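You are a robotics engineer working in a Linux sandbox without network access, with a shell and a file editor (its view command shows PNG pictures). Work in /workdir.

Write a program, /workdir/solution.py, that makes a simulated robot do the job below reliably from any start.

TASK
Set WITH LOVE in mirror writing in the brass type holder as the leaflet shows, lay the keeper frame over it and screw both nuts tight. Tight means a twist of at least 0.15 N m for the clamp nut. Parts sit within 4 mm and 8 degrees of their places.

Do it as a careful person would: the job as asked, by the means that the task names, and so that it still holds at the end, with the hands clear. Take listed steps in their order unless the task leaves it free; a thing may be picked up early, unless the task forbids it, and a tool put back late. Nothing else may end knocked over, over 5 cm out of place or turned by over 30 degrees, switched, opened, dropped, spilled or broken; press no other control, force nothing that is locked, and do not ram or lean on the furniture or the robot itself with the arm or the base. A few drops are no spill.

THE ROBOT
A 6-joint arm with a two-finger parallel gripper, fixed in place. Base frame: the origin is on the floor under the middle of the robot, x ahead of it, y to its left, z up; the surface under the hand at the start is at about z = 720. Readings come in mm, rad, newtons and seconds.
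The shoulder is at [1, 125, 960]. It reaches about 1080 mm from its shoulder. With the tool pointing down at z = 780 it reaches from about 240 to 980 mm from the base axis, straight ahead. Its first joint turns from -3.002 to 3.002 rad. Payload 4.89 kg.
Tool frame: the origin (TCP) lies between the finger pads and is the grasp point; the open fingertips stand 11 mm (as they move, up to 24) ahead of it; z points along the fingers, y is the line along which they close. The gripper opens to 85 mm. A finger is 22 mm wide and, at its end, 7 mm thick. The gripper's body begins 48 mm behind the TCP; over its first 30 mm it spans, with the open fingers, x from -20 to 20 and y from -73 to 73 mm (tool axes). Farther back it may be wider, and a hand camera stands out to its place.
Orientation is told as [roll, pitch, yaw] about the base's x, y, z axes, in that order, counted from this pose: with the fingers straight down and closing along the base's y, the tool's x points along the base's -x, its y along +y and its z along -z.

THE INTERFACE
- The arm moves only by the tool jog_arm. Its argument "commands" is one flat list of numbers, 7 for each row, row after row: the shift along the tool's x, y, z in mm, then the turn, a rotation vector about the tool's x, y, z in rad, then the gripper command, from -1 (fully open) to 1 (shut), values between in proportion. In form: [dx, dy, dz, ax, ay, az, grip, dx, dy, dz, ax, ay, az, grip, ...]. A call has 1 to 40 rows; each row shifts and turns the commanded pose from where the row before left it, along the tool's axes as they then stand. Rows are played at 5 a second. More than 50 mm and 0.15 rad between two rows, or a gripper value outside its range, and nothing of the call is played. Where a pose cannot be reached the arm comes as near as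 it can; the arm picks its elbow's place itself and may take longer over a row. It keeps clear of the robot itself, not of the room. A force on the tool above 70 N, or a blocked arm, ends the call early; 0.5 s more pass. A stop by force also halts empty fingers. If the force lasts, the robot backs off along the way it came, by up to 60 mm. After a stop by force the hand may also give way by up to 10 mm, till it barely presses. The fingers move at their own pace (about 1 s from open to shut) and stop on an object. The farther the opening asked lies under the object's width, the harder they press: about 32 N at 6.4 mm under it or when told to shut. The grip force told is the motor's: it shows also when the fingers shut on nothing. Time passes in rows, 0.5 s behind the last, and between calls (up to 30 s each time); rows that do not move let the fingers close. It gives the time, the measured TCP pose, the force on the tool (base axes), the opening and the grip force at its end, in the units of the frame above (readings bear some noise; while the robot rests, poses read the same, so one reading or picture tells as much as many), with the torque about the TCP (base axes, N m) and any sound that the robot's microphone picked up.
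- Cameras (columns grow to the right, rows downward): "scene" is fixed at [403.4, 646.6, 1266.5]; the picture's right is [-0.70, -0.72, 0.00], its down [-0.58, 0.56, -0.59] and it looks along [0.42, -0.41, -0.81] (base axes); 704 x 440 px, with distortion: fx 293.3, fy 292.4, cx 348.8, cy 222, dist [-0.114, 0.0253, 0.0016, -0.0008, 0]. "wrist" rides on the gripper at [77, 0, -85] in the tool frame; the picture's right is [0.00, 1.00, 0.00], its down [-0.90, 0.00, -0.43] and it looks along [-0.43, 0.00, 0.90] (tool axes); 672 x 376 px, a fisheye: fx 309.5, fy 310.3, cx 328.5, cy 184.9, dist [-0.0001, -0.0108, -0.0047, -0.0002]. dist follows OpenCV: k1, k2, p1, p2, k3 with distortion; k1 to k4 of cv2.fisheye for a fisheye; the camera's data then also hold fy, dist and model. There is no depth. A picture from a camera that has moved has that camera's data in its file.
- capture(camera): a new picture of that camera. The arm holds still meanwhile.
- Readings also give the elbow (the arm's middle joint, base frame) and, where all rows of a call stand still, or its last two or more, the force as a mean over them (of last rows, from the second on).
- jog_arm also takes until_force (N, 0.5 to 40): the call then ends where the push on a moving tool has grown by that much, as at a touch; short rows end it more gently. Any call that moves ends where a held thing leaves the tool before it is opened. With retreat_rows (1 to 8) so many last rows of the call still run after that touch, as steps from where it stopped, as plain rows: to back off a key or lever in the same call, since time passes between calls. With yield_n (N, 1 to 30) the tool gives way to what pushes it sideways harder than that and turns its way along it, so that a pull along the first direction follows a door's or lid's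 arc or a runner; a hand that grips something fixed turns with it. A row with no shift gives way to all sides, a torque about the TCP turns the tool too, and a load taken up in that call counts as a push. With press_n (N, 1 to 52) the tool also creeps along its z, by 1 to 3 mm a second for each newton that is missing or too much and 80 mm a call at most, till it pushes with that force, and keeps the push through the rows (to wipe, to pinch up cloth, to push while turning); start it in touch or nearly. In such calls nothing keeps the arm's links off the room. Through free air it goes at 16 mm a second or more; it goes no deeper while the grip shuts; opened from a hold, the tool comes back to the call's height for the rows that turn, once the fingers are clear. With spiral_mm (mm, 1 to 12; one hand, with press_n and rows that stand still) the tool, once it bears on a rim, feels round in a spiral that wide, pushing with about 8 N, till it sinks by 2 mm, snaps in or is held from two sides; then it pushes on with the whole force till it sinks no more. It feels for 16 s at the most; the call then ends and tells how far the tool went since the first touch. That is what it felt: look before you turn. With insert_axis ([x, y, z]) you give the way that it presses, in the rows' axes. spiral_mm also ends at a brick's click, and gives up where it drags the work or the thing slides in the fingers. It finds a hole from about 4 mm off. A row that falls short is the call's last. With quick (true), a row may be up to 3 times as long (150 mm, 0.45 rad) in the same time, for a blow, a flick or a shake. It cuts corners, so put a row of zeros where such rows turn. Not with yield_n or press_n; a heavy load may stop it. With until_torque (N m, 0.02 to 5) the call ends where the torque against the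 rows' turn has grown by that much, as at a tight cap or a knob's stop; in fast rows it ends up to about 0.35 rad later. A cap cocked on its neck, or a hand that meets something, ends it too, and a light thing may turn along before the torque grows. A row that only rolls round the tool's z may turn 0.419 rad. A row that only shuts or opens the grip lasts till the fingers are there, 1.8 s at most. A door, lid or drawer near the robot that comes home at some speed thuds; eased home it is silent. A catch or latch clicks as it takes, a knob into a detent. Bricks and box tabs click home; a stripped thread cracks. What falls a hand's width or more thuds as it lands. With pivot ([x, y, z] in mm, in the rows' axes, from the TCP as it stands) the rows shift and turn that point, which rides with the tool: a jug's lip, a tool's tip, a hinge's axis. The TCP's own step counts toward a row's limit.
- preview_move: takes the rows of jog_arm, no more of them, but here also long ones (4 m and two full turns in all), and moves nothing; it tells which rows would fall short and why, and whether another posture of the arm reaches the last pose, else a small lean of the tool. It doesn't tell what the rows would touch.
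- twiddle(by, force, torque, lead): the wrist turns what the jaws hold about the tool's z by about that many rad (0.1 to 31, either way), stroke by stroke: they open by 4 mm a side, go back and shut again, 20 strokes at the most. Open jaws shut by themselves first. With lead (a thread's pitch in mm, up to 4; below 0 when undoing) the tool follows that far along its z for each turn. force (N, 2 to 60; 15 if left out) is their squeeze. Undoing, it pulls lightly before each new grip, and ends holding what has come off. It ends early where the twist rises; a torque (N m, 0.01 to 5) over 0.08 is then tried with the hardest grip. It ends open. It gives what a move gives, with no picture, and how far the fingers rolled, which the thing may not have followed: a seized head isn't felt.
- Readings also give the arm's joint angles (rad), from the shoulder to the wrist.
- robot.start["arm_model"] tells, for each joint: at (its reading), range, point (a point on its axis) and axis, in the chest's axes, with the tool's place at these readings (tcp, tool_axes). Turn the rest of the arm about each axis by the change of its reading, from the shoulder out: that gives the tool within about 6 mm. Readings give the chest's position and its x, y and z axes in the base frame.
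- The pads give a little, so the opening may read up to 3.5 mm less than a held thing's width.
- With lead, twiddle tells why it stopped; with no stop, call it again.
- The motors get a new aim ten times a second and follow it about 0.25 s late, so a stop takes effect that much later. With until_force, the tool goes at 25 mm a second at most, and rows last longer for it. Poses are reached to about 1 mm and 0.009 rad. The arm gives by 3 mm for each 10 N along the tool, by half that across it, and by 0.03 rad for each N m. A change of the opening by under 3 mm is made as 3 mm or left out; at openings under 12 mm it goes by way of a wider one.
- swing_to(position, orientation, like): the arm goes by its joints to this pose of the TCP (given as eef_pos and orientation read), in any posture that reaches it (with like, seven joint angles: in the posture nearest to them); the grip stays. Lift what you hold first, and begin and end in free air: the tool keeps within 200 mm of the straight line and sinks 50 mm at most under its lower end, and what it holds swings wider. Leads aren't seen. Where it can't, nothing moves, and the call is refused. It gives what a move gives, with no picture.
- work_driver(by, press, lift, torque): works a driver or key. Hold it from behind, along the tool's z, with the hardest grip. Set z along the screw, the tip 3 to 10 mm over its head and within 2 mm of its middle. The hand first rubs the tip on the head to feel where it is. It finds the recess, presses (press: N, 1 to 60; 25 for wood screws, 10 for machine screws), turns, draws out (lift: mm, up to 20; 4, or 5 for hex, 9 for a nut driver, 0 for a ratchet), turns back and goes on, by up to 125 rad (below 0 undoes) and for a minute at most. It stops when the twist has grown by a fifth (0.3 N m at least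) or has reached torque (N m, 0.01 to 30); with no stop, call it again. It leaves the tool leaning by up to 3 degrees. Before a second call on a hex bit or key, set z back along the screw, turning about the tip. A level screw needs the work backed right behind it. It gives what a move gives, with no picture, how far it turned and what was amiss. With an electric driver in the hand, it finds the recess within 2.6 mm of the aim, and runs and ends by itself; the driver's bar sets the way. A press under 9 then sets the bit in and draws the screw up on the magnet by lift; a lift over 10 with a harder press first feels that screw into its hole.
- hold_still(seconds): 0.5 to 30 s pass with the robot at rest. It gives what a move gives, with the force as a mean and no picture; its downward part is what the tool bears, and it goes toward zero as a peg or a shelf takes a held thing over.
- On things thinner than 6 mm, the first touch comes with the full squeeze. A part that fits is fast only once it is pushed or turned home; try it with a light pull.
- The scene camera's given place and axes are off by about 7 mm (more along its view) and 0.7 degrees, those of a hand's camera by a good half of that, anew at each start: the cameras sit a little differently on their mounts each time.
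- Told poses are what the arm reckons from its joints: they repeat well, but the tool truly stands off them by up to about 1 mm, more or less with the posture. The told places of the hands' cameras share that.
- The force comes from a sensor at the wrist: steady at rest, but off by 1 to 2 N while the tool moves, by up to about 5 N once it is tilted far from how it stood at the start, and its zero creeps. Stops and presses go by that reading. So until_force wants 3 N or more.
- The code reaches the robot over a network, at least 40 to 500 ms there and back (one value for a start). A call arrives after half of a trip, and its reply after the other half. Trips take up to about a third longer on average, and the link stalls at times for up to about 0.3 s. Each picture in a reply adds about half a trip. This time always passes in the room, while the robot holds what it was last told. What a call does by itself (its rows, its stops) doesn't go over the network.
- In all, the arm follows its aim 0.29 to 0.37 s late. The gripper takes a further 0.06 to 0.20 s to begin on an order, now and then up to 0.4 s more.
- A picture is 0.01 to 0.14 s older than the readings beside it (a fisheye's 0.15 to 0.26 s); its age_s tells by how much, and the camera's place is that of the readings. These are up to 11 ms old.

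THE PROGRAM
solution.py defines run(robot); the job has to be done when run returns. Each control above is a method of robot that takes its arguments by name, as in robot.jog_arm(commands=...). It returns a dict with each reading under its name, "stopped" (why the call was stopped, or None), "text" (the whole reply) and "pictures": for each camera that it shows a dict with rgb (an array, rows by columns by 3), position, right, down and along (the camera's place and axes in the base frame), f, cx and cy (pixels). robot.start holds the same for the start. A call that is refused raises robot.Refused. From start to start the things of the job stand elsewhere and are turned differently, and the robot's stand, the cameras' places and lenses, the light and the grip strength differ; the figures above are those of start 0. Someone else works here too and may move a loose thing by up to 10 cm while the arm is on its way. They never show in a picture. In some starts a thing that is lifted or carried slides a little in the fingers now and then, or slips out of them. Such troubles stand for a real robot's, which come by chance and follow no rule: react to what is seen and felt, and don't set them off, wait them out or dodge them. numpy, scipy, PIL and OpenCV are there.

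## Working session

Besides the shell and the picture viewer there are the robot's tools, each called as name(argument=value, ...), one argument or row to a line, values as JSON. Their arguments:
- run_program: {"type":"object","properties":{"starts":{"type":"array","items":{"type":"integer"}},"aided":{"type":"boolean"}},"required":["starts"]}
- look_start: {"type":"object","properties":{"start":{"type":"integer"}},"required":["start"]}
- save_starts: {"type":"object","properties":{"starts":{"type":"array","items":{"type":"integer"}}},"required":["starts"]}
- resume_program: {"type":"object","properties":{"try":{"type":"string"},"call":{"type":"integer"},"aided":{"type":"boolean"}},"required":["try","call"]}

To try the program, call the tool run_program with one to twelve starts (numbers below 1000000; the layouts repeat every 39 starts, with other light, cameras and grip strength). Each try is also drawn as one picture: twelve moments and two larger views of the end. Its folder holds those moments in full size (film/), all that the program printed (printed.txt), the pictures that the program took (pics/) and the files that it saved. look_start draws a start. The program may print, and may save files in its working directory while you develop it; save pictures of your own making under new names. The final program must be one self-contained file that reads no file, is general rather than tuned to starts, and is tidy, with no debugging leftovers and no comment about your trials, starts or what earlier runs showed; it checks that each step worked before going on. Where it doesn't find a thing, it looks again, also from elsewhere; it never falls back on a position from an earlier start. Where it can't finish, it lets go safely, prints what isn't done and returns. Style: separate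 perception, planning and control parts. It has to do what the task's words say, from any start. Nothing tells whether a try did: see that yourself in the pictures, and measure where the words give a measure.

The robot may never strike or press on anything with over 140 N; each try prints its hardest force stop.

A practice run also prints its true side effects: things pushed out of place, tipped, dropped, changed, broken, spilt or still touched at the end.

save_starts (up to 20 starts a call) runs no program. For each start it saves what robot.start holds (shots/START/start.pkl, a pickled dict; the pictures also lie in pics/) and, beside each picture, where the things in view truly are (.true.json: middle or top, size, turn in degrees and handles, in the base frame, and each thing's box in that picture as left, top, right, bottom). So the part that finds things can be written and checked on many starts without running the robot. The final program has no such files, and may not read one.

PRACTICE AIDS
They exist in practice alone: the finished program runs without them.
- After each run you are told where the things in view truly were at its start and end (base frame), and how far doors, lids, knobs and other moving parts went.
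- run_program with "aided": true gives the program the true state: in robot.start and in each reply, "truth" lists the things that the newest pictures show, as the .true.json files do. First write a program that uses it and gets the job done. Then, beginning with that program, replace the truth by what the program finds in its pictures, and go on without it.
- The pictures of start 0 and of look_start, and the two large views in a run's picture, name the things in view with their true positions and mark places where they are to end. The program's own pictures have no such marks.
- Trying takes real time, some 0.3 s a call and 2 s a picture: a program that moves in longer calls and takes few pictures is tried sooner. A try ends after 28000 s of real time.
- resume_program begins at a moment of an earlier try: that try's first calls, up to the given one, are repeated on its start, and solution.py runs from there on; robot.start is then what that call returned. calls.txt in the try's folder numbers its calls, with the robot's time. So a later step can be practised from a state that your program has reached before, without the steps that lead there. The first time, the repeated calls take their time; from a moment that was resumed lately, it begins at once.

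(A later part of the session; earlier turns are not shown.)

```bash
cd /workdir && cat src/a_head.py src/b_kit.py src/c_vision.py
```

```text
"""Sets WITH LOVE in mirror writing in the type holder, lays the keeper frame on and screws it down.

Parts of this file: geometry, the kit's dimensions, perception, planning, control, the job.
Lengths are in mm, angles in rad, forces in N. A pose is a 4 x 4 matrix in the robot's base frame.
"""
from dataclasses import dataclass, field
from functools import lru_cache
from itertools import product

import cv2
import numpy as np
from numpy.lib.stride_tricks import sliding_window_view
from scipy import ndimage
from scipy.optimize import least_squares
from scipy.spatial.transform import Rotation


class Trouble(Exception):
    """A step did not go as planned."""


MISHAPS = (Trouble, ArithmeticError, LookupError, ValueError, cv2.error)    # a useless picture may upset a fit


# ======================================================================================
# Geometry
# ======================================================================================

X, Y, Z = np.eye(3)
DEG = np.pi / 180


def make_pose(axes=None, origin=(0, 0, 0)):
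    pose = np.eye(4)
    pose[:3, :3] = np.eye(3) if axes is None else axes
    pose[:3, 3] = origin
    return pose


def shift(x=0.0, y=0.0, z=0.0):
    return make_pose(origin=(x, y, z))


def turn(axis, angle=1.0):
    return make_pose(cv2.Rodrigues(np.asarray(axis, float) * angle)[0])


def inverse(pose):
    return make_pose(pose[:3, :3].T, -pose[:3, :3].T @ pose[:3, 3])


def apply(pose, points):
    return np.asarray(points, float) @ pose[:3, :3].T + pose[:3, 3]


def level_pose(origin, yaw):
    return shift(*origin) @ turn(Z, yaw)


def heading(vector):
    return np.arctan2(vector[1], vector[0])


def wrap(angle):
    return (angle + np.pi) % (2 * np.pi) - np.pi


def unit(vectors):
    return vectors / np.maximum(np.linalg.norm(vectors, axis=-1, keepdims=True), 1e-9)


def rotation_between(a, b):
    """The rotation vector, in a's axes, that turns pose a into pose b."""
    return Rotation.from_matrix(a[:3, :3].T @ b[:3, :3]).as_rotvec()


def tilt_of(pose):
    return np.arccos(np.clip(pose[2, 2], -1, 1))


def plumbed(tool):
    """The tool's pose, turned the shortest way till the fingers point straight down."""
    axis = np.cross(tool[:3, 2], -Z)
    swing = turn(unit(axis), np.arctan2(np.linalg.norm(axis), -tool[2, 2]))
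    return make_pose(swing[:3, :3] @ tool[:3, :3], tool[:3, 3])


def raised(pose, height):
    """The pose, lifted to that height if it is lower."""
    return shift(z=max(0.0, height - pose[2, 3])) @ pose


def drawn_in(pose, distance):
    """The pose, moved level toward the robot."""
    return shift(*-distance * unit(pose[:3, 3] * (X + Y))) @ pose


def apart(a, b):
    """The level distance of two points."""
    return float(np.hypot(a[0] - b[0], a[1] - b[1]))


def alike(a, b, distance, angle):
    """Whether two poses differ by less than that."""
    return np.linalg.norm(a[:3, 3] - b[:3, 3]) < distance and np.linalg.norm(rotation_between(a, b)) < angle


def nudged(pose, step, axes):
    """The pose after a small shift and turn (six numbers, in the given axes) about its origin."""
    return make_pose(turn(axes @ step[3:])[:3, :3] @ pose[:3, :3], pose[:3, 3] + axes @ step[:3])


@dataclass
class Box:
    low: np.ndarray
    high: np.ndarray
    pose: np.ndarray = field(default_factory=make_pose)

    def __post_init__(self):
        self.low, self.high = np.minimum(self.low, self.high), np.maximum(self.low, self.high)

    def placed(self, pose):
        return Box(self.low, self.high, pose @ self.pose)

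    def grown(self, margin):
        return Box(self.low - margin, self.high + margin, self.pose)

    def widened(self, margin):
        return Box(self.low - margin * (X + Y), self.high + margin * (X + Y), self.pose)

    def corners(self):
        picks = np.array(list(np.ndindex(2, 2, 2)), bool)
        return apply(self.pose, np.where(picks, self.high, self.low))

    def holds(self, points, axes=3):
        local = apply(inverse(self.pose), points)
        return ((local > self.low) & (local < self.high))[..., :axes].all(-1)

    def under(self, points):
        """Which points lie over or under the box."""
        return self.holds(points, axes=2)

    def hides(self, points, eye):
        """Which points have this box between them and the eye."""
        local = inverse(self.pose)
        start = apply(local, points)
        ray = apply(local, eye) - start + 1e-9
        a, b = (self.low - start) / ray, (self.high - start) / ray
        enter, leave = np.minimum(a, b).max(-1), np.maximum(a, b).min(-1)
        return (enter < leave) & (leave > 0) & (enter < 1)


def least_gap(boxes, others):
    """A lower bound of the distance between two sets of boxes; below zero they overlap."""
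    def measures(group):
        poses = np.array([box.pose for box in group])
        low, high = np.array([box.low for box in group]), np.array([box.high for box in group])
        axes = poses[:, :3, :3].transpose(0, 2, 1)
        return poses[:, :3, 3] + np.einsum("ni,nij->nj", (low + high) / 2, axes), axes, (high - low) / 2

    (middle_a, axes_a, half_a), (middle_b, axes_b, half_b) = measures(boxes), measures(others)
    a, b = np.broadcast_arrays(axes_a[:, None], axes_b[None])
    crossed = np.cross(a[:, :, :, None], b[:, :, None]).reshape(len(boxes), len(others), 9, 3)
    lines = np.concatenate([a, b, unit(crossed + 1e-6)], axis=2)
    distance = np.abs(lines @ (middle_a[:, None] - middle_b)[..., None])
    extent = (np.abs(lines @ a.swapaxes(2, 3)) @ half_a[:, None, :, None]
              + np.abs(lines @ b.swapaxes(2, 3)) @ half_b[None, :, :, None])
    return float((distance - extent).max(axis=2).min())


def centred_box(half_x, half_y, bottom, top):
    return Box([-half_x, -half_y, bottom], [half_x, half_y, top])


def frame_boxes(outer, inner, bottom, top):
    """A plate with a window, as four boxes; outer and inner are half sizes."""
    sides = [Box([-outer[0], s * inner[1], bottom], [outer[0], s * outer[1], top]) for s in (-1, 1)]
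    ends = [Box([s * inner[0], -outer[1], bottom], [s * outer[0], outer[1], top]) for s in (-1, 1)]
    return sides + ends


def in_sight(points, eye, boxes):
    seen = np.ones(np.shape(points)[:-1], bool)
    for box in boxes:
        seen &= ~box.hides(points, eye)
    return seen


# ======================================================================================
# The kit and the hand
# ======================================================================================
# The holder's frame lies in the middle of its top face, with x along the line of type and
# y toward the leaflet. The line begins at +x, and the letters' heads point to +y.

TABLE_HEIGHT = 720.0
LINE = "WITH LOVE"
SPACER, NUT, KEEPER, HOLDER = " ", "nut", "keeper", "holder"
SYMMETRIC = "IHON" + SPACER
WIDTH = {"W": 23.0, "I": 9.0, "T": 14.0, "H": 17.0, SPACER: 7.0, "L": 12.0, "O": 18.0, "V": 16.0,
         "E": 13.0, "K": 15.0, "N": 20.0}
FOOT_HALF, FOOT_HEIGHT = 13.0, 4.8
BODY_HALF, BODY_HEIGHT, SPACER_HEIGHT, CHAMFER = 10.0, 20.2, 16.0, 1.0
TYPE_HEIGHT, STROKE = 22.6, 3.0

HOLDER_HALF, HOLDER_HEIGHT = (102.0, 25.0), 13.0
POCKET_HALF, POCKET_DEPTH = (65.5, 13.5), 5.85
STUD_X, STUD_RADIUS, STUD_HEIGHT = 86.0, 3.0, 18.0
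KEEPER_HALF, WINDOW_HALF, KEEPER_THICKNESS, HOLE_RADIUS = (102.0, 22.0), (65.8, 10.7), 5.0, 3.7
NUT_RADIUS, NUT_HEIGHT, HUB_RADIUS, HUB_HEIGHT = 10.8, 14.0, 6.0, 5.0

THREAD_PITCH, PLAIN_TIP = 1.0, 6.0      # a nut drops over the stud's plain tip before its thread takes

BOARD_THICKNESS = 10.0
BOARD = Box([-300, -150, -HOLDER_HEIGHT - BOARD_THICKNESS], [300, 170, -HOLDER_HEIGHT])
LABEL = Box([-65, -145, -HOLDER_HEIGHT], [65, -127, -HOLDER_HEIGHT])
TABLE = Box([-900, -900, -200], [900, 900, BOARD.low[2]])
LEAFLET = Box([-230, 0, 0], [230, 120, 305], shift(0, 178, BOARD.low[2]) @ turn(X, -20 * DEG))
HOLDER_BODY = centred_box(*HOLDER_HALF, -HOLDER_HEIGHT, 0)
CORNER_BLOCKS = [Box([i * x, j * y, -HOLDER_HEIGHT], [i * 109, j * 32, -2.5])
                 for x, y in ((83, 25), (102, 13)) for i in (-1, 1) for j in (-1, 1)]
KEEPER_BARS = [Box([i * 69, 85, -HOLDER_HEIGHT], [i * 77, 135, -3]) for i in (-1, 1)]
NUT_PEGS = [centred_box(half, half, -HOLDER_HEIGHT, top).placed(shift(i * 190, 70))
            for half, top in ((6.5, -1), (2.5, 9)) for i in (-1, 1)]
FIXTURES = CORNER_BLOCKS + KEEPER_BARS + NUT_PEGS
WORK_AREA = Box([-440, -300, -50], [440, 160, 50])
KEEPER_REST = shift(0, 110, -3)

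PAD_HALF_WIDTH, PAD_THICKNESS, PAD_LENGTH = 11.0, 7.0, 38.0
FULL_OPENING, STRAY_OPENING = 85.0, 46.0
ARM_REACH = 1000.0
CLEAR_HEIGHT = 68.0     # of the tool over the holder, at which it carries a part across the bench
FINGERS_DOWN = make_pose(np.diag([-1.0, 1.0, -1.0]))
CAMERA_ON_TOOL = make_pose(np.column_stack([Y, [-0.9026, 0, -0.4305], [-0.4305, 0, 0.9026]]),
                           (76.8, 0.0, -84.6))

BRASS, RAISED, INK, BLACK, STEEL = range(5)


def tip_ahead(opening):
    """How far the fingertips stand ahead of the tool's origin."""
    return float(np.interp(opening, [0, 12, 20, 25, 34, 42, 53, 64, 75, 85],
                           [23.9, 24.3, 24.2, 24.1, 23.3, 22.4, 20.5, 17.8, 14.6, 10.8]))


def finger_boxes(opening):
    """The pads, their backs and the links over them, in the tool's frame."""
    tip, inner = tip_ahead(opening), opening / 2
    boxes = []
    for s in (-1, 1):
        boxes += [Box([-PAD_HALF_WIDTH, s * inner, tip - PAD_LENGTH],
                      [PAD_HALF_WIDTH, s * (inner + PAD_THICKNESS), tip]),
                  Box([-8, s * (inner + 5), tip - PAD_LENGTH], [8, s * (inner + 14), tip - 5]),
                  Box([-20, s * (inner + 2), -48], [20, s * max(inner + 36, 66), tip - 33])]
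    return boxes


def hand_boxes(opening):
    """The fingers, and with some room to spare the gripper's body, the flange and the camera."""
    return finger_boxes(opening) + [centred_box(26, 78, -80, -46), centred_box(46, 50, -290, -74),
                                    Box([-70, -26, -48], [70, 26, 11], CAMERA_ON_TOOL)]


def pen_strokes(letter):
    """The middle lines of a letter's strokes, mirrored as they stand on the slug."""
    angles = np.linspace(0, 2 * np.pi, 25)
    strokes = {
        "W": [[(-1, 1), (-0.52, -1), (0, 0.6), (0.52, -1), (1, 1)]],
        "I": [[(0, -1), (0, 1)], [(-1, 1), (1, 1)], [(-1, -1), (1, -1)]],
        "T": [[(0, -1), (0, 1)], [(-1, 1), (1, 1)]],
        "H": [[(-1, -1), (-1, 1)], [(1, -1), (1, 1)], [(-1, 0), (1, 0)]],
        "L": [[(1, 1), (1, -1), (-1, -1)]],
        "O": [np.column_stack([np.cos(angles), np.sin(angles)])],
        "V": [[(-1, 1), (0, -1), (1, 1)]],
        "E": [[(-1, 1), (1, 1), (1, -1), (-1, -1)], [(1, 0), (-0.7, 0)]],
        "K": [[(1, -1), (1, 1)], [(-1, 1), (1, -0.2)], [(0.3, 0.2), (-1, -1)]],
        "N": [[(1, -1), (1, 1), (-1, -1), (-1, 1)]],
    }[letter]
    return [np.array(line, float) * [(WIDTH[letter] - 5) / 2, 6.0] for line in strokes]


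def stroke_offsets(letter, points):
    """For each point of the face, the vector to the nearest middle line of the letter."""
    starts = np.vstack([line[:-1] for line in pen_strokes(letter)])
    spans = np.vstack([line[1:] for line in pen_strokes(letter)]) - starts
    along = np.clip(((points[:, None] - starts) * spans).sum(-1) / (spans ** 2).sum(-1), 0, 1)
    offsets = starts + along[..., None] * spans - points[:, None]
    return offsets[np.arange(len(points)), np.linalg.norm(offsets, axis=-1).argmin(1)]


class Shape:
    """A part as the camera meets it: solid boxes, points on its edges, spots of its surface."""

    def __init__(self, solids):
        self.solids = solids
        self.edges = np.zeros((0, 7))     # point, direction, length that it stands for
        self.skin = np.zeros((0, 8))      # point, normal, area that it stands for, material
        self.hull = np.vstack([box.corners() for box in solids])

    def add_line(self, corners, spacing=2.0):
        corners = np.array(corners, float)
        for a, b in zip(corners[:-1], corners[1:]):
            length = np.linalg.norm(b - a)
            count = max(1, round(length / spacing))
            rows = [[*(a + (b - a) * (i + 0.5) / count), *unit(b - a), length / count] for i in range(count)]
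            self.edges = np.vstack([self.edges, rows])

    def add_rectangle(self, half, z, spacing):
        self.add_line([(half[0] * i, half[1] * j, z) for i, j in
                       [(-1, -1), (1, -1), (1, 1), (-1, 1), (-1, -1)]], spacing)

    def add_circle(self, x, z, radius, count):
        angles = np.linspace(0, 2 * np.pi, count + 1)
        radius /= np.cos(np.pi / count)
        self.add_line([(x + radius * np.cos(a), radius * np.sin(a), z) for a in angles], 100)

    def add_face(self, corner, u, v, material, spacing=2.5):
        """A rectangle spanned by u and v; it faces along u x v. Returns its rows of the skin."""
        u, v = np.array(u, float), np.array(v, float)
        counts = [max(1, round(np.linalg.norm(side) / spacing)) for side in (u, v)]
        normal = np.cross(u, v)
        rows = [[*(corner + u * (i + 0.5) / counts[0] + v * (j + 0.5) / counts[1]), *unit(normal),
                 np.linalg.norm(normal) / np.prod(counts), material] for i, j in np.ndindex(*counts)]
        self.skin = np.vstack([self.skin, rows])
        return self.skin[-len(rows):]

    def add_walls(self, box, material):
        """The four upright faces of a box."""
        dx, dy, dz = np.diag(box.high - box.low)
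        for corner, u in ((box.low, dx), (box.low + dx, dy), (box.low + dx + dy, -dx), (box.low + dy, -dy)):
            self.add_face(corner, u, dz, material)

    def boxes(self, pose):
        return [box.placed(pose) for box in self.solids]

    def visible(self, rows, pose, eye):
        """The rows of edges or skin that the part itself does not hide from the eye."""
        local_eye = apply(inverse(pose), eye)
        return rows[in_sight(rows[:, :3], local_eye, [box.grown(-0.05) for box in self.solids])]

    def resting(self, pose, height):
        """The pose, raised or lowered till the part's lowest point is at that height."""
        return shift(z=height - apply(pose, self.hull)[:, 2].min()) @ pose

    def bounds(self, pose):
        return Box(self.hull.min(0), self.hull.max(0), pose)

    def middle(self, pose):
        return apply(pose, (self.hull.min(0) + self.hull.max(0)) / 2)


def body_height(kind):
    return SPACER_HEIGHT if kind == SPACER else BODY_HEIGHT


@lru_cache(None)
def slug_shape(kind):
    """A slug's frame lies in the middle of its sole, with x across its width and z to its face."""
    half, top = WIDTH[kind] / 2, body_height(kind)
    foot = centred_box(half, FOOT_HALF, 0, FOOT_HEIGHT)
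    body = centred_box(half, BODY_HALF, FOOT_HEIGHT - 0.2, top - CHAMFER)
    crown = centred_box(half - 0.6, BODY_HALF - CHAMFER, top - CHAMFER - 0.2, top)
    shape = Shape([foot, body, crown])
    flank = [(FOOT_HALF, 0), (FOOT_HALF, FOOT_HEIGHT), (BODY_HALF, FOOT_HEIGHT), (BODY_HALF, top - CHAMFER)]
    profile = [(-y, z) for y, z in flank[::-1]] + flank
< truncated lines 365-428 >
...s in the middle of its hub's end, with z to its knurled head."""
    side = NUT_RADIUS * np.cos(np.pi / 4)
    head = [centred_box(side, side, HUB_HEIGHT, NUT_HEIGHT).placed(turn(Z, a * np.pi / 12)) for a in range(6)]
    shape = Shape(head + [centred_box(HUB_RADIUS - 1, HUB_RADIUS - 1, 0, HUB_HEIGHT)])
    for z in (HUB_HEIGHT, NUT_HEIGHT):
        shape.add_circle(0, z, NUT_RADIUS, 36)
    for z in (0, NUT_HEIGHT):
        shape.add_circle(0, z, STUD_RADIUS + 0.3, 12)
    shape.add_circle(0, 0, HUB_RADIUS, 20)
    for angle in np.arange(12) * np.pi / 6:
        rim = turn(Z, angle)
        shape.add_face(apply(rim, [HUB_RADIUS, -1.6, 0]), 3.2 * rim[:3, 1], HUB_HEIGHT * Z, BLACK)
    for box in head[:2]:
        dx, dy, dz = (box.pose[:3, :3] * (box.high - box.low)).T
        shape.add_face(apply(box.pose, box.low) + dz, dx, dy, BLACK)
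        shape.add_face(apply(box.pose, box.low), dy, dx, BLACK)
    for angle in np.arange(16) * np.pi / 8:
        rim = turn(Z, angle)
        shape.add_face(apply(rim, [NUT_RADIUS, -2.1, HUB_HEIGHT]), 4.2 * rim[:3, 1],
                       (NUT_HEIGHT - HUB_HEIGHT) * Z, BLACK)
    return shape


def shape_of(kind):
    return slug_shape(kind) if kind in WIDTH else {NUT: nut_shape, KEEPER: keeper_shape, HOLDER: holder_shape}[kind]()


def name_of(kind):
    return {NUT: "clamp nut", KEEPER: "keeper frame", SPACER: "spacer"}.get(kind, f"letter {kind}")

# ======================================================================================
# Perception: pictures and the fitting of shapes to them
# ======================================================================================

def soft_step(value, width):
    return 0.5 + 0.5 * np.tanh(value / width)


def yellowness(rgb):
    """How far green exceeds blue; where green is burnt out, the true excess is greater than it shows."""
    return np.log((rgb[..., 1] + 8) / (rgb[..., 2] + 8)) * (1 + soft_step(rgb[..., 1] - 246, 5))


def lightness(rgb):
    return np.log((rgb[..., 0] + rgb[..., 1]) / 2 + 8)


class View:
    """A picture with its camera. The mount is the camera's true pose in the frame of its told pose."""

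    def __init__(self, picture, mount=None, opening=None):
        self.lens = {key: value for key, value in picture.items() if key != "rgb"}
        self.rgb = np.asarray(picture["rgb"], np.float32)
        axes = np.column_stack([picture["right"], picture["down"], picture["along"]])
        self.told = make_pose(Rotation.from_matrix(axes).as_matrix(), picture["position"])
        self.tool = self.told @ inverse(CAMERA_ON_TOOL)
        self.fingers = [] if opening is None else [box.placed(self.tool) for box in finger_boxes(opening)]
        self.remount(np.eye(4) if mount is None else mount)

    def remount(self, mount):
        self.camera = self.told @ mount
        self.eye = self.camera[:3, 3]

    def project(self, points, camera=None):
        local = apply(inverse(self.camera if camera is None else camera), points)
        k = self.lens["dist"]
        if self.lens["model"] == "fisheye":
            radius = np.hypot(local[..., 0], local[..., 1]) + 1e-9
            angle = np.arctan2(radius, local[..., 2])
            flat = local[..., :2] * (angle * np.polyval([*k[3::-1], 1], angle ** 2) / radius)[..., None]
            flat[angle > 1.05] = 9.0
        else:
            flat = local[..., :2] / np.maximum(local[..., 2:], 1e-3)
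            flat = flat * np.polyval([k[4], k[1], k[0], 1], np.minimum((flat ** 2).sum(-1), 4))[..., None]
        return flat * [self.lens["f"], self.lens["fy"]] + [self.lens["cx"], self.lens["cy"]]

    def shows(self, points, blockers=(), margin=1.0):
        """Which points are in the picture, and behind neither the fingers nor the blockers."""
        pixels = self.project(points)
        inside = ((pixels > 2) & (pixels < np.array(self.rgb.shape[1::-1]) - 3)).all(-1)
        return inside & in_sight(points, self.eye, [box.grown(margin) for box in self.fingers] + list(blockers))

    def shows_round(self, point, radius, blockers=()):
        return bool(self.shows(point + radius * np.array([X, -X, Y, -Y, 0 * Z]), blockers).all())

    def slant(self, point):
        return np.arctan2(apart(point, self.eye), self.eye[2] - point[2])

    def colours(self, pixels):
        pixels = np.clip(pixels, -1e4, 1e4).astype(np.float32)
        return cv2.remap(self.rgb, pixels[..., 0], pixels[..., 1], cv2.INTER_LINEAR,
                         borderMode=cv2.BORDER_REPLICATE)

    def onto_level(self, points, height):
        """Where the sight lines through the points meet a level plane."""
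        rays = points - self.eye
        return self.eye + rays * ((height - self.eye[2]) / rays[..., 2])[..., None]

    def find_edges(self, points, directions, reach):
        """Seeks a step in colour across each edge point. Returns pixels, normals and strengths."""
        pixels = self.project(points)
        along = unit(self.project(points + 0.2 * directions) - pixels)
        across = along[:, ::-1] * [-1, 1]
        offsets = np.arange(-reach - 2, reach + 2.01, 0.25)
        line = pixels[:, None] + offsets[:, None] * across[:, None]
        rgb = sum(self.colours(line + k * along[:, None]) for k in (-1, 0, 1)) / 3
        profile = np.dstack([rgb, 110 * yellowness(rgb)])
        slope = 4 * np.linalg.norm(ndimage.gaussian_filter1d(profile, 1.6, axis=1, order=1), axis=2)
        peaks = (slope == ndimage.maximum_filter1d(slope, 3, axis=1)) & (np.abs(offsets) <= reach)
        worth = peaks * np.sqrt(slope) * np.exp(-(offsets / reach) ** 2)
        rows, best = np.arange(len(points)), np.clip(worth.argmax(1), 1, len(offsets) - 2)
        before, top, after = (slope[rows, best + k] for k in (-1, 0, 1))
        fine = np.clip(0.5 * (before - after) / np.minimum(before - 2 * top + after, -1e-6), -1, 1)
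        strength = soft_step(top - 6, 3) * (worth.max(1) > 0)
        return pixels + (offsets[best] + 0.25 * fine)[:, None] * across, across, strength


class EdgeMatch:
    """The edges of a shape, each tied to the line in one picture where it was found."""

    def __init__(self, view, shape, pose, reach, blockers=()):
        rows = shape.visible(shape.edges, pose, view.eye)
        rows = rows[view.shows(apply(pose, rows[:, :3]), blockers)]
        self.view, self.points = view, rows[:, :3]
        self.pixels, self.normals, self.strength = np.zeros((0, 2)), np.zeros((0, 2)), np.zeros(0)
        if len(rows):
            self.pixels, self.normals, self.strength = view.find_edges(
                apply(pose, self.points), rows[:, 3:6] @ pose[:3, :3].T, reach)

    def misses(self, pose, camera=None):
        return ((self.view.project(apply(pose, self.points), camera) - self.pixels) * self.normals).sum(1)


LEVEL = (5, 5, 0.4, 0.004, 0.004, 0.2)       # how far a fit may shift and turn a part that stands level
SLIDING = (5, 5, 5, 0.004, 0.004, 0.004)
LOOSE = (5, 5, 3, 0.15, 0.15, 0.2)


def fit_pose(views, shape, pose, play=LEVEL, reaches=(3, 2, 1.5, 1.2), blockers=(), axes=np.eye(3)):
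    """Moves the shape till its edges lie on those of the pictures.

    Returns the pose and the share of the visible edges that were found.
    """
    step, stiffness, support = np.zeros(6), np.diag(1 / np.array(play, float) ** 2), 0.0
    probes = np.diag([0.05] * 3 + [0.001] * 3)
    for reach in reaches:
        matches = [EdgeMatch(view, shape, nudged(pose, step, axes), reach, blockers) for view in views]
        strength = np.concatenate([match.strength for match in matches])
        if len(strength) < 8:
            return pose, 0.0

        def misses(change):
            moved = nudged(pose, change, axes)
            return np.concatenate([match.misses(moved) for match in matches])

        miss = misses(step)
        slopes = np.column_stack([(misses(step + probe) - miss) / probe.sum() for probe in probes])
        for _ in range(4):
            weight = strength / (1 + (miss / (0.35 * reach)) ** 2)
            change = -np.linalg.solve((slopes.T * weight) @ slopes + stiffness,
                                      slopes.T @ (weight * miss) + stiffness @ step)
            step, miss = step + change, miss + slopes @ change
        support = float(np.mean(strength * (np.abs(miss) < 0.8)))
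    return nudged(pose, step, axes), support


class Patch:
    """One picture redrawn on a level plane, as maps of how well each spot suits an edge or a material."""
    BINS = 8
    AREA_WEIGHT = 0.25

    def __init__(self, view, centre, half, holder, blockers=(), step=0.5):
        self.view, self.centre, self.step = view, np.array(centre, float), step
        self.middle = round(half / step)
        axis = np.arange(-self.middle, self.middle + 1) * step
        self.points = self.centre + axis[:, None, None] * X + axis[None, :, None] * Y
        self.rgb = cv2.GaussianBlur(view.colours(view.project(self.points)), (0, 0), 0.7)
        coarse = view.shows(self.points[::3, ::3], blockers, margin=2.0).astype(np.uint8)
        self.valid = cv2.erode(cv2.resize(coarse, self.rgb.shape[:2]), np.ones((3, 3))) > 0
        self.materials = self._materials(holder)
        edges = self._edges()
        self.sharp = (np.concatenate([edges, self.materials]) * self.valid).astype(np.float32)
        broad = [cv2.GaussianBlur(cv2.dilate(edge, np.ones((3, 3))), (0, 0), 1.0) for edge in edges]
        self.broad = (np.concatenate([broad, self.materials]) * self.valid).astype(np.float32)

    def _ground_tone(self, tones, sample, usual):
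        """The slowly changing tone of one kind of ground, with the things on it left out."""
        if sample.sum() * self.step ** 2 < 900:
            return np.broadcast_to(usual, tones.shape)
        tone = np.median(tones[sample], axis=0)
        sample = sample & (tones[..., 0] < tone[0] + 0.25)
        layers = np.dstack([np.clip(tones - tone, -0.5, 0.5), np.ones_like(sample)]) * sample[..., None]
        small = cv2.resize(layers, None, fx=self.step / 4, fy=self.step / 4, interpolation=cv2.INTER_AREA)
        small = np.where(small[..., 2:] > 0.5, small, cv2.GaussianBlur(small, (0, 0), 4))
        local = cv2.medianBlur((128 + 100 * small / (small[..., 2:] + 1e-4)).astype(np.uint8), 21)
        return tone + (cv2.resize(local, sample.shape)[..., :2] - 128.0) / 100

    def _materials(self, holder):
        """Judges each spot by how much yellower and lighter it is than the board, label or table."""
        level = self.view.onto_level(self.points, holder[2, 3] + BOARD.high[2])
        on_board, on_label = BOARD.placed(holder).under(level), LABEL.placed(holder).under(level)
        tones = np.dstack([yellowness(self.rgb), lightness(self.rgb)])
        sample = on_board & self.valid
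        board = np.median(tones[sample], axis=0) if sample.any() else tones.mean((0, 1))
        excess = np.zeros_like(tones)
        for area, usual in ((on_board & ~on_label, (0, 0)), (on_label, (0.25, 0.7)), (~on_board, (0.3, 0.45))):
            usual = np.minimum(board + usual, lightness(np.full(3, 255.0)))
            excess[area] = (tones - self._ground_tone(tones, area & self.valid, usual))[area]
        yellower, lighter = np.moveaxis(excess, -1, 0)
        gleam = soft_step(lighter - np.where(on_board & ~on_label, 0.33, 0.17), 0.06)
        brass = np.maximum(soft_step(yellower - 0.2, 0.06), 0.75 * gleam)
        black = soft_step(-lighter - 0.45, 0.12) * soft_step(0.2 - yellower, 0.06)
        steel = soft_step(lighter - 0.2, 0.1) * soft_step(0.2 - yellower, 0.06)
        relief = np.tanh((tones[..., 1] - cv2.GaussianBlur(tones[..., 1], (0, 0), 3 / self.step)) / 0.15)
        return np.array([2 * brass - 1, 2 * relief, -1.5 * relief, 2 * black - 1, 2 * steel - 1])

    def _edges(self):
        channels = np.dstack([lightness(self.rgb), 1.5 * yellowness(self.rgb)])
        gx, gy = (cv2.Sobel(channels, -1, *order) / 8 for order in ((0, 1), (1, 0)))
        angles = np.arange(self.BINS) * np.pi / self.BINS
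        along = np.array([np.linalg.norm(gx * np.cos(a) + gy * np.sin(a), axis=-1) for a in angles])
        maps = []
        for across, lengthwise in zip(np.roll(along, self.BINS // 2, axis=0), along):
            rise = np.maximum(across - 0.7 * lengthwise - 0.5 * cv2.GaussianBlur(across, (0, 0), 2.5), 0)
            maps.append(1.3 * rise / (rise + 0.03) - 0.3)
        return np.array(maps, np.float32)

    def _template(self, shape, pose):
        """The map, row, column and weight for each visible edge point and spot of the shape."""
        view, axes, height = self.view, pose[:3, :3].T, self.centre[2]
        edges, skin = (shape.visible(rows, pose, view.eye) for rows in (shape.edges, shape.skin))
        points = apply(pose, edges[:, :3])
        spots = view.onto_level(points, height)
        run = (view.onto_level(points + 0.1 * edges[:, 3:6] @ axes, height) - spots) / 0.1
        bins = np.round(np.arctan2(run[:, 1], run[:, 0]) * self.BINS / np.pi) % self.BINS
        points = apply(pose, skin[:, :3])
        sight = view.eye - points
        facing = np.maximum((skin[:, 3:6] @ axes * sight).sum(1) / sight[:, 2], 0)
        spots = np.vstack([spots, view.onto_level(points, height)])
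        cells = np.round((spots - self.centre)[:, :2] / self.step).astype(int) + self.middle
        weights = np.concatenate([edges[:, 6] * np.linalg.norm(run, axis=1),
                                  self.AREA_WEIGHT * skin[:, 6] * facing])
        return np.concatenate([bins, self.BINS + skin[:, 7]]).astype(int), cells, weights.astype(np.float32)

    def votes(self, shape, pose, reach, stride):
        """The shape's score for every level shift of up to reach cells, in steps of stride."""
        maps, cells, weights = self._template(shape, pose)
        keep = (np.abs(cells - self.middle) <= self.middle - reach).all(1)
        windows = sliding_window_view(self.broad, (2 * reach + 1,) * 2, axis=(1, 2))[..., ::stride, ::stride]
        rows, columns = (cells[keep] - reach).T
        return np.tensordot(weights[keep], windows[maps[keep], rows, columns], 1)

    def score(self, shape, pose):
        """The shape's score at exactly this pose, and the score that a perfect picture would give."""
        maps, cells, weights = self._template(shape, pose)
        keep = (np.abs(cells - self.middle) <= self.middle).all(1)
        rows, columns = cells[keep].T
        return np.array([weights[keep] @ self.sharp[maps[keep], rows, columns],
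                         weights[keep] @ self.valid[rows, columns]])


def best_shift(patches, shape, pose, reach, stride=3):
    """Slides the shape over the patches by up to reach mm. Returns the best score and its pose."""
    step = patches[0].step
    cells = stride * round(reach / step / stride)
    votes = sum(patch.votes(shape, pose, cells, stride) for patch in patches)
    best = np.unravel_index(votes.argmax(), votes.shape)
    return float(votes.max()), shift(*(np.array(best) * stride - cells) * step) @ pose
```

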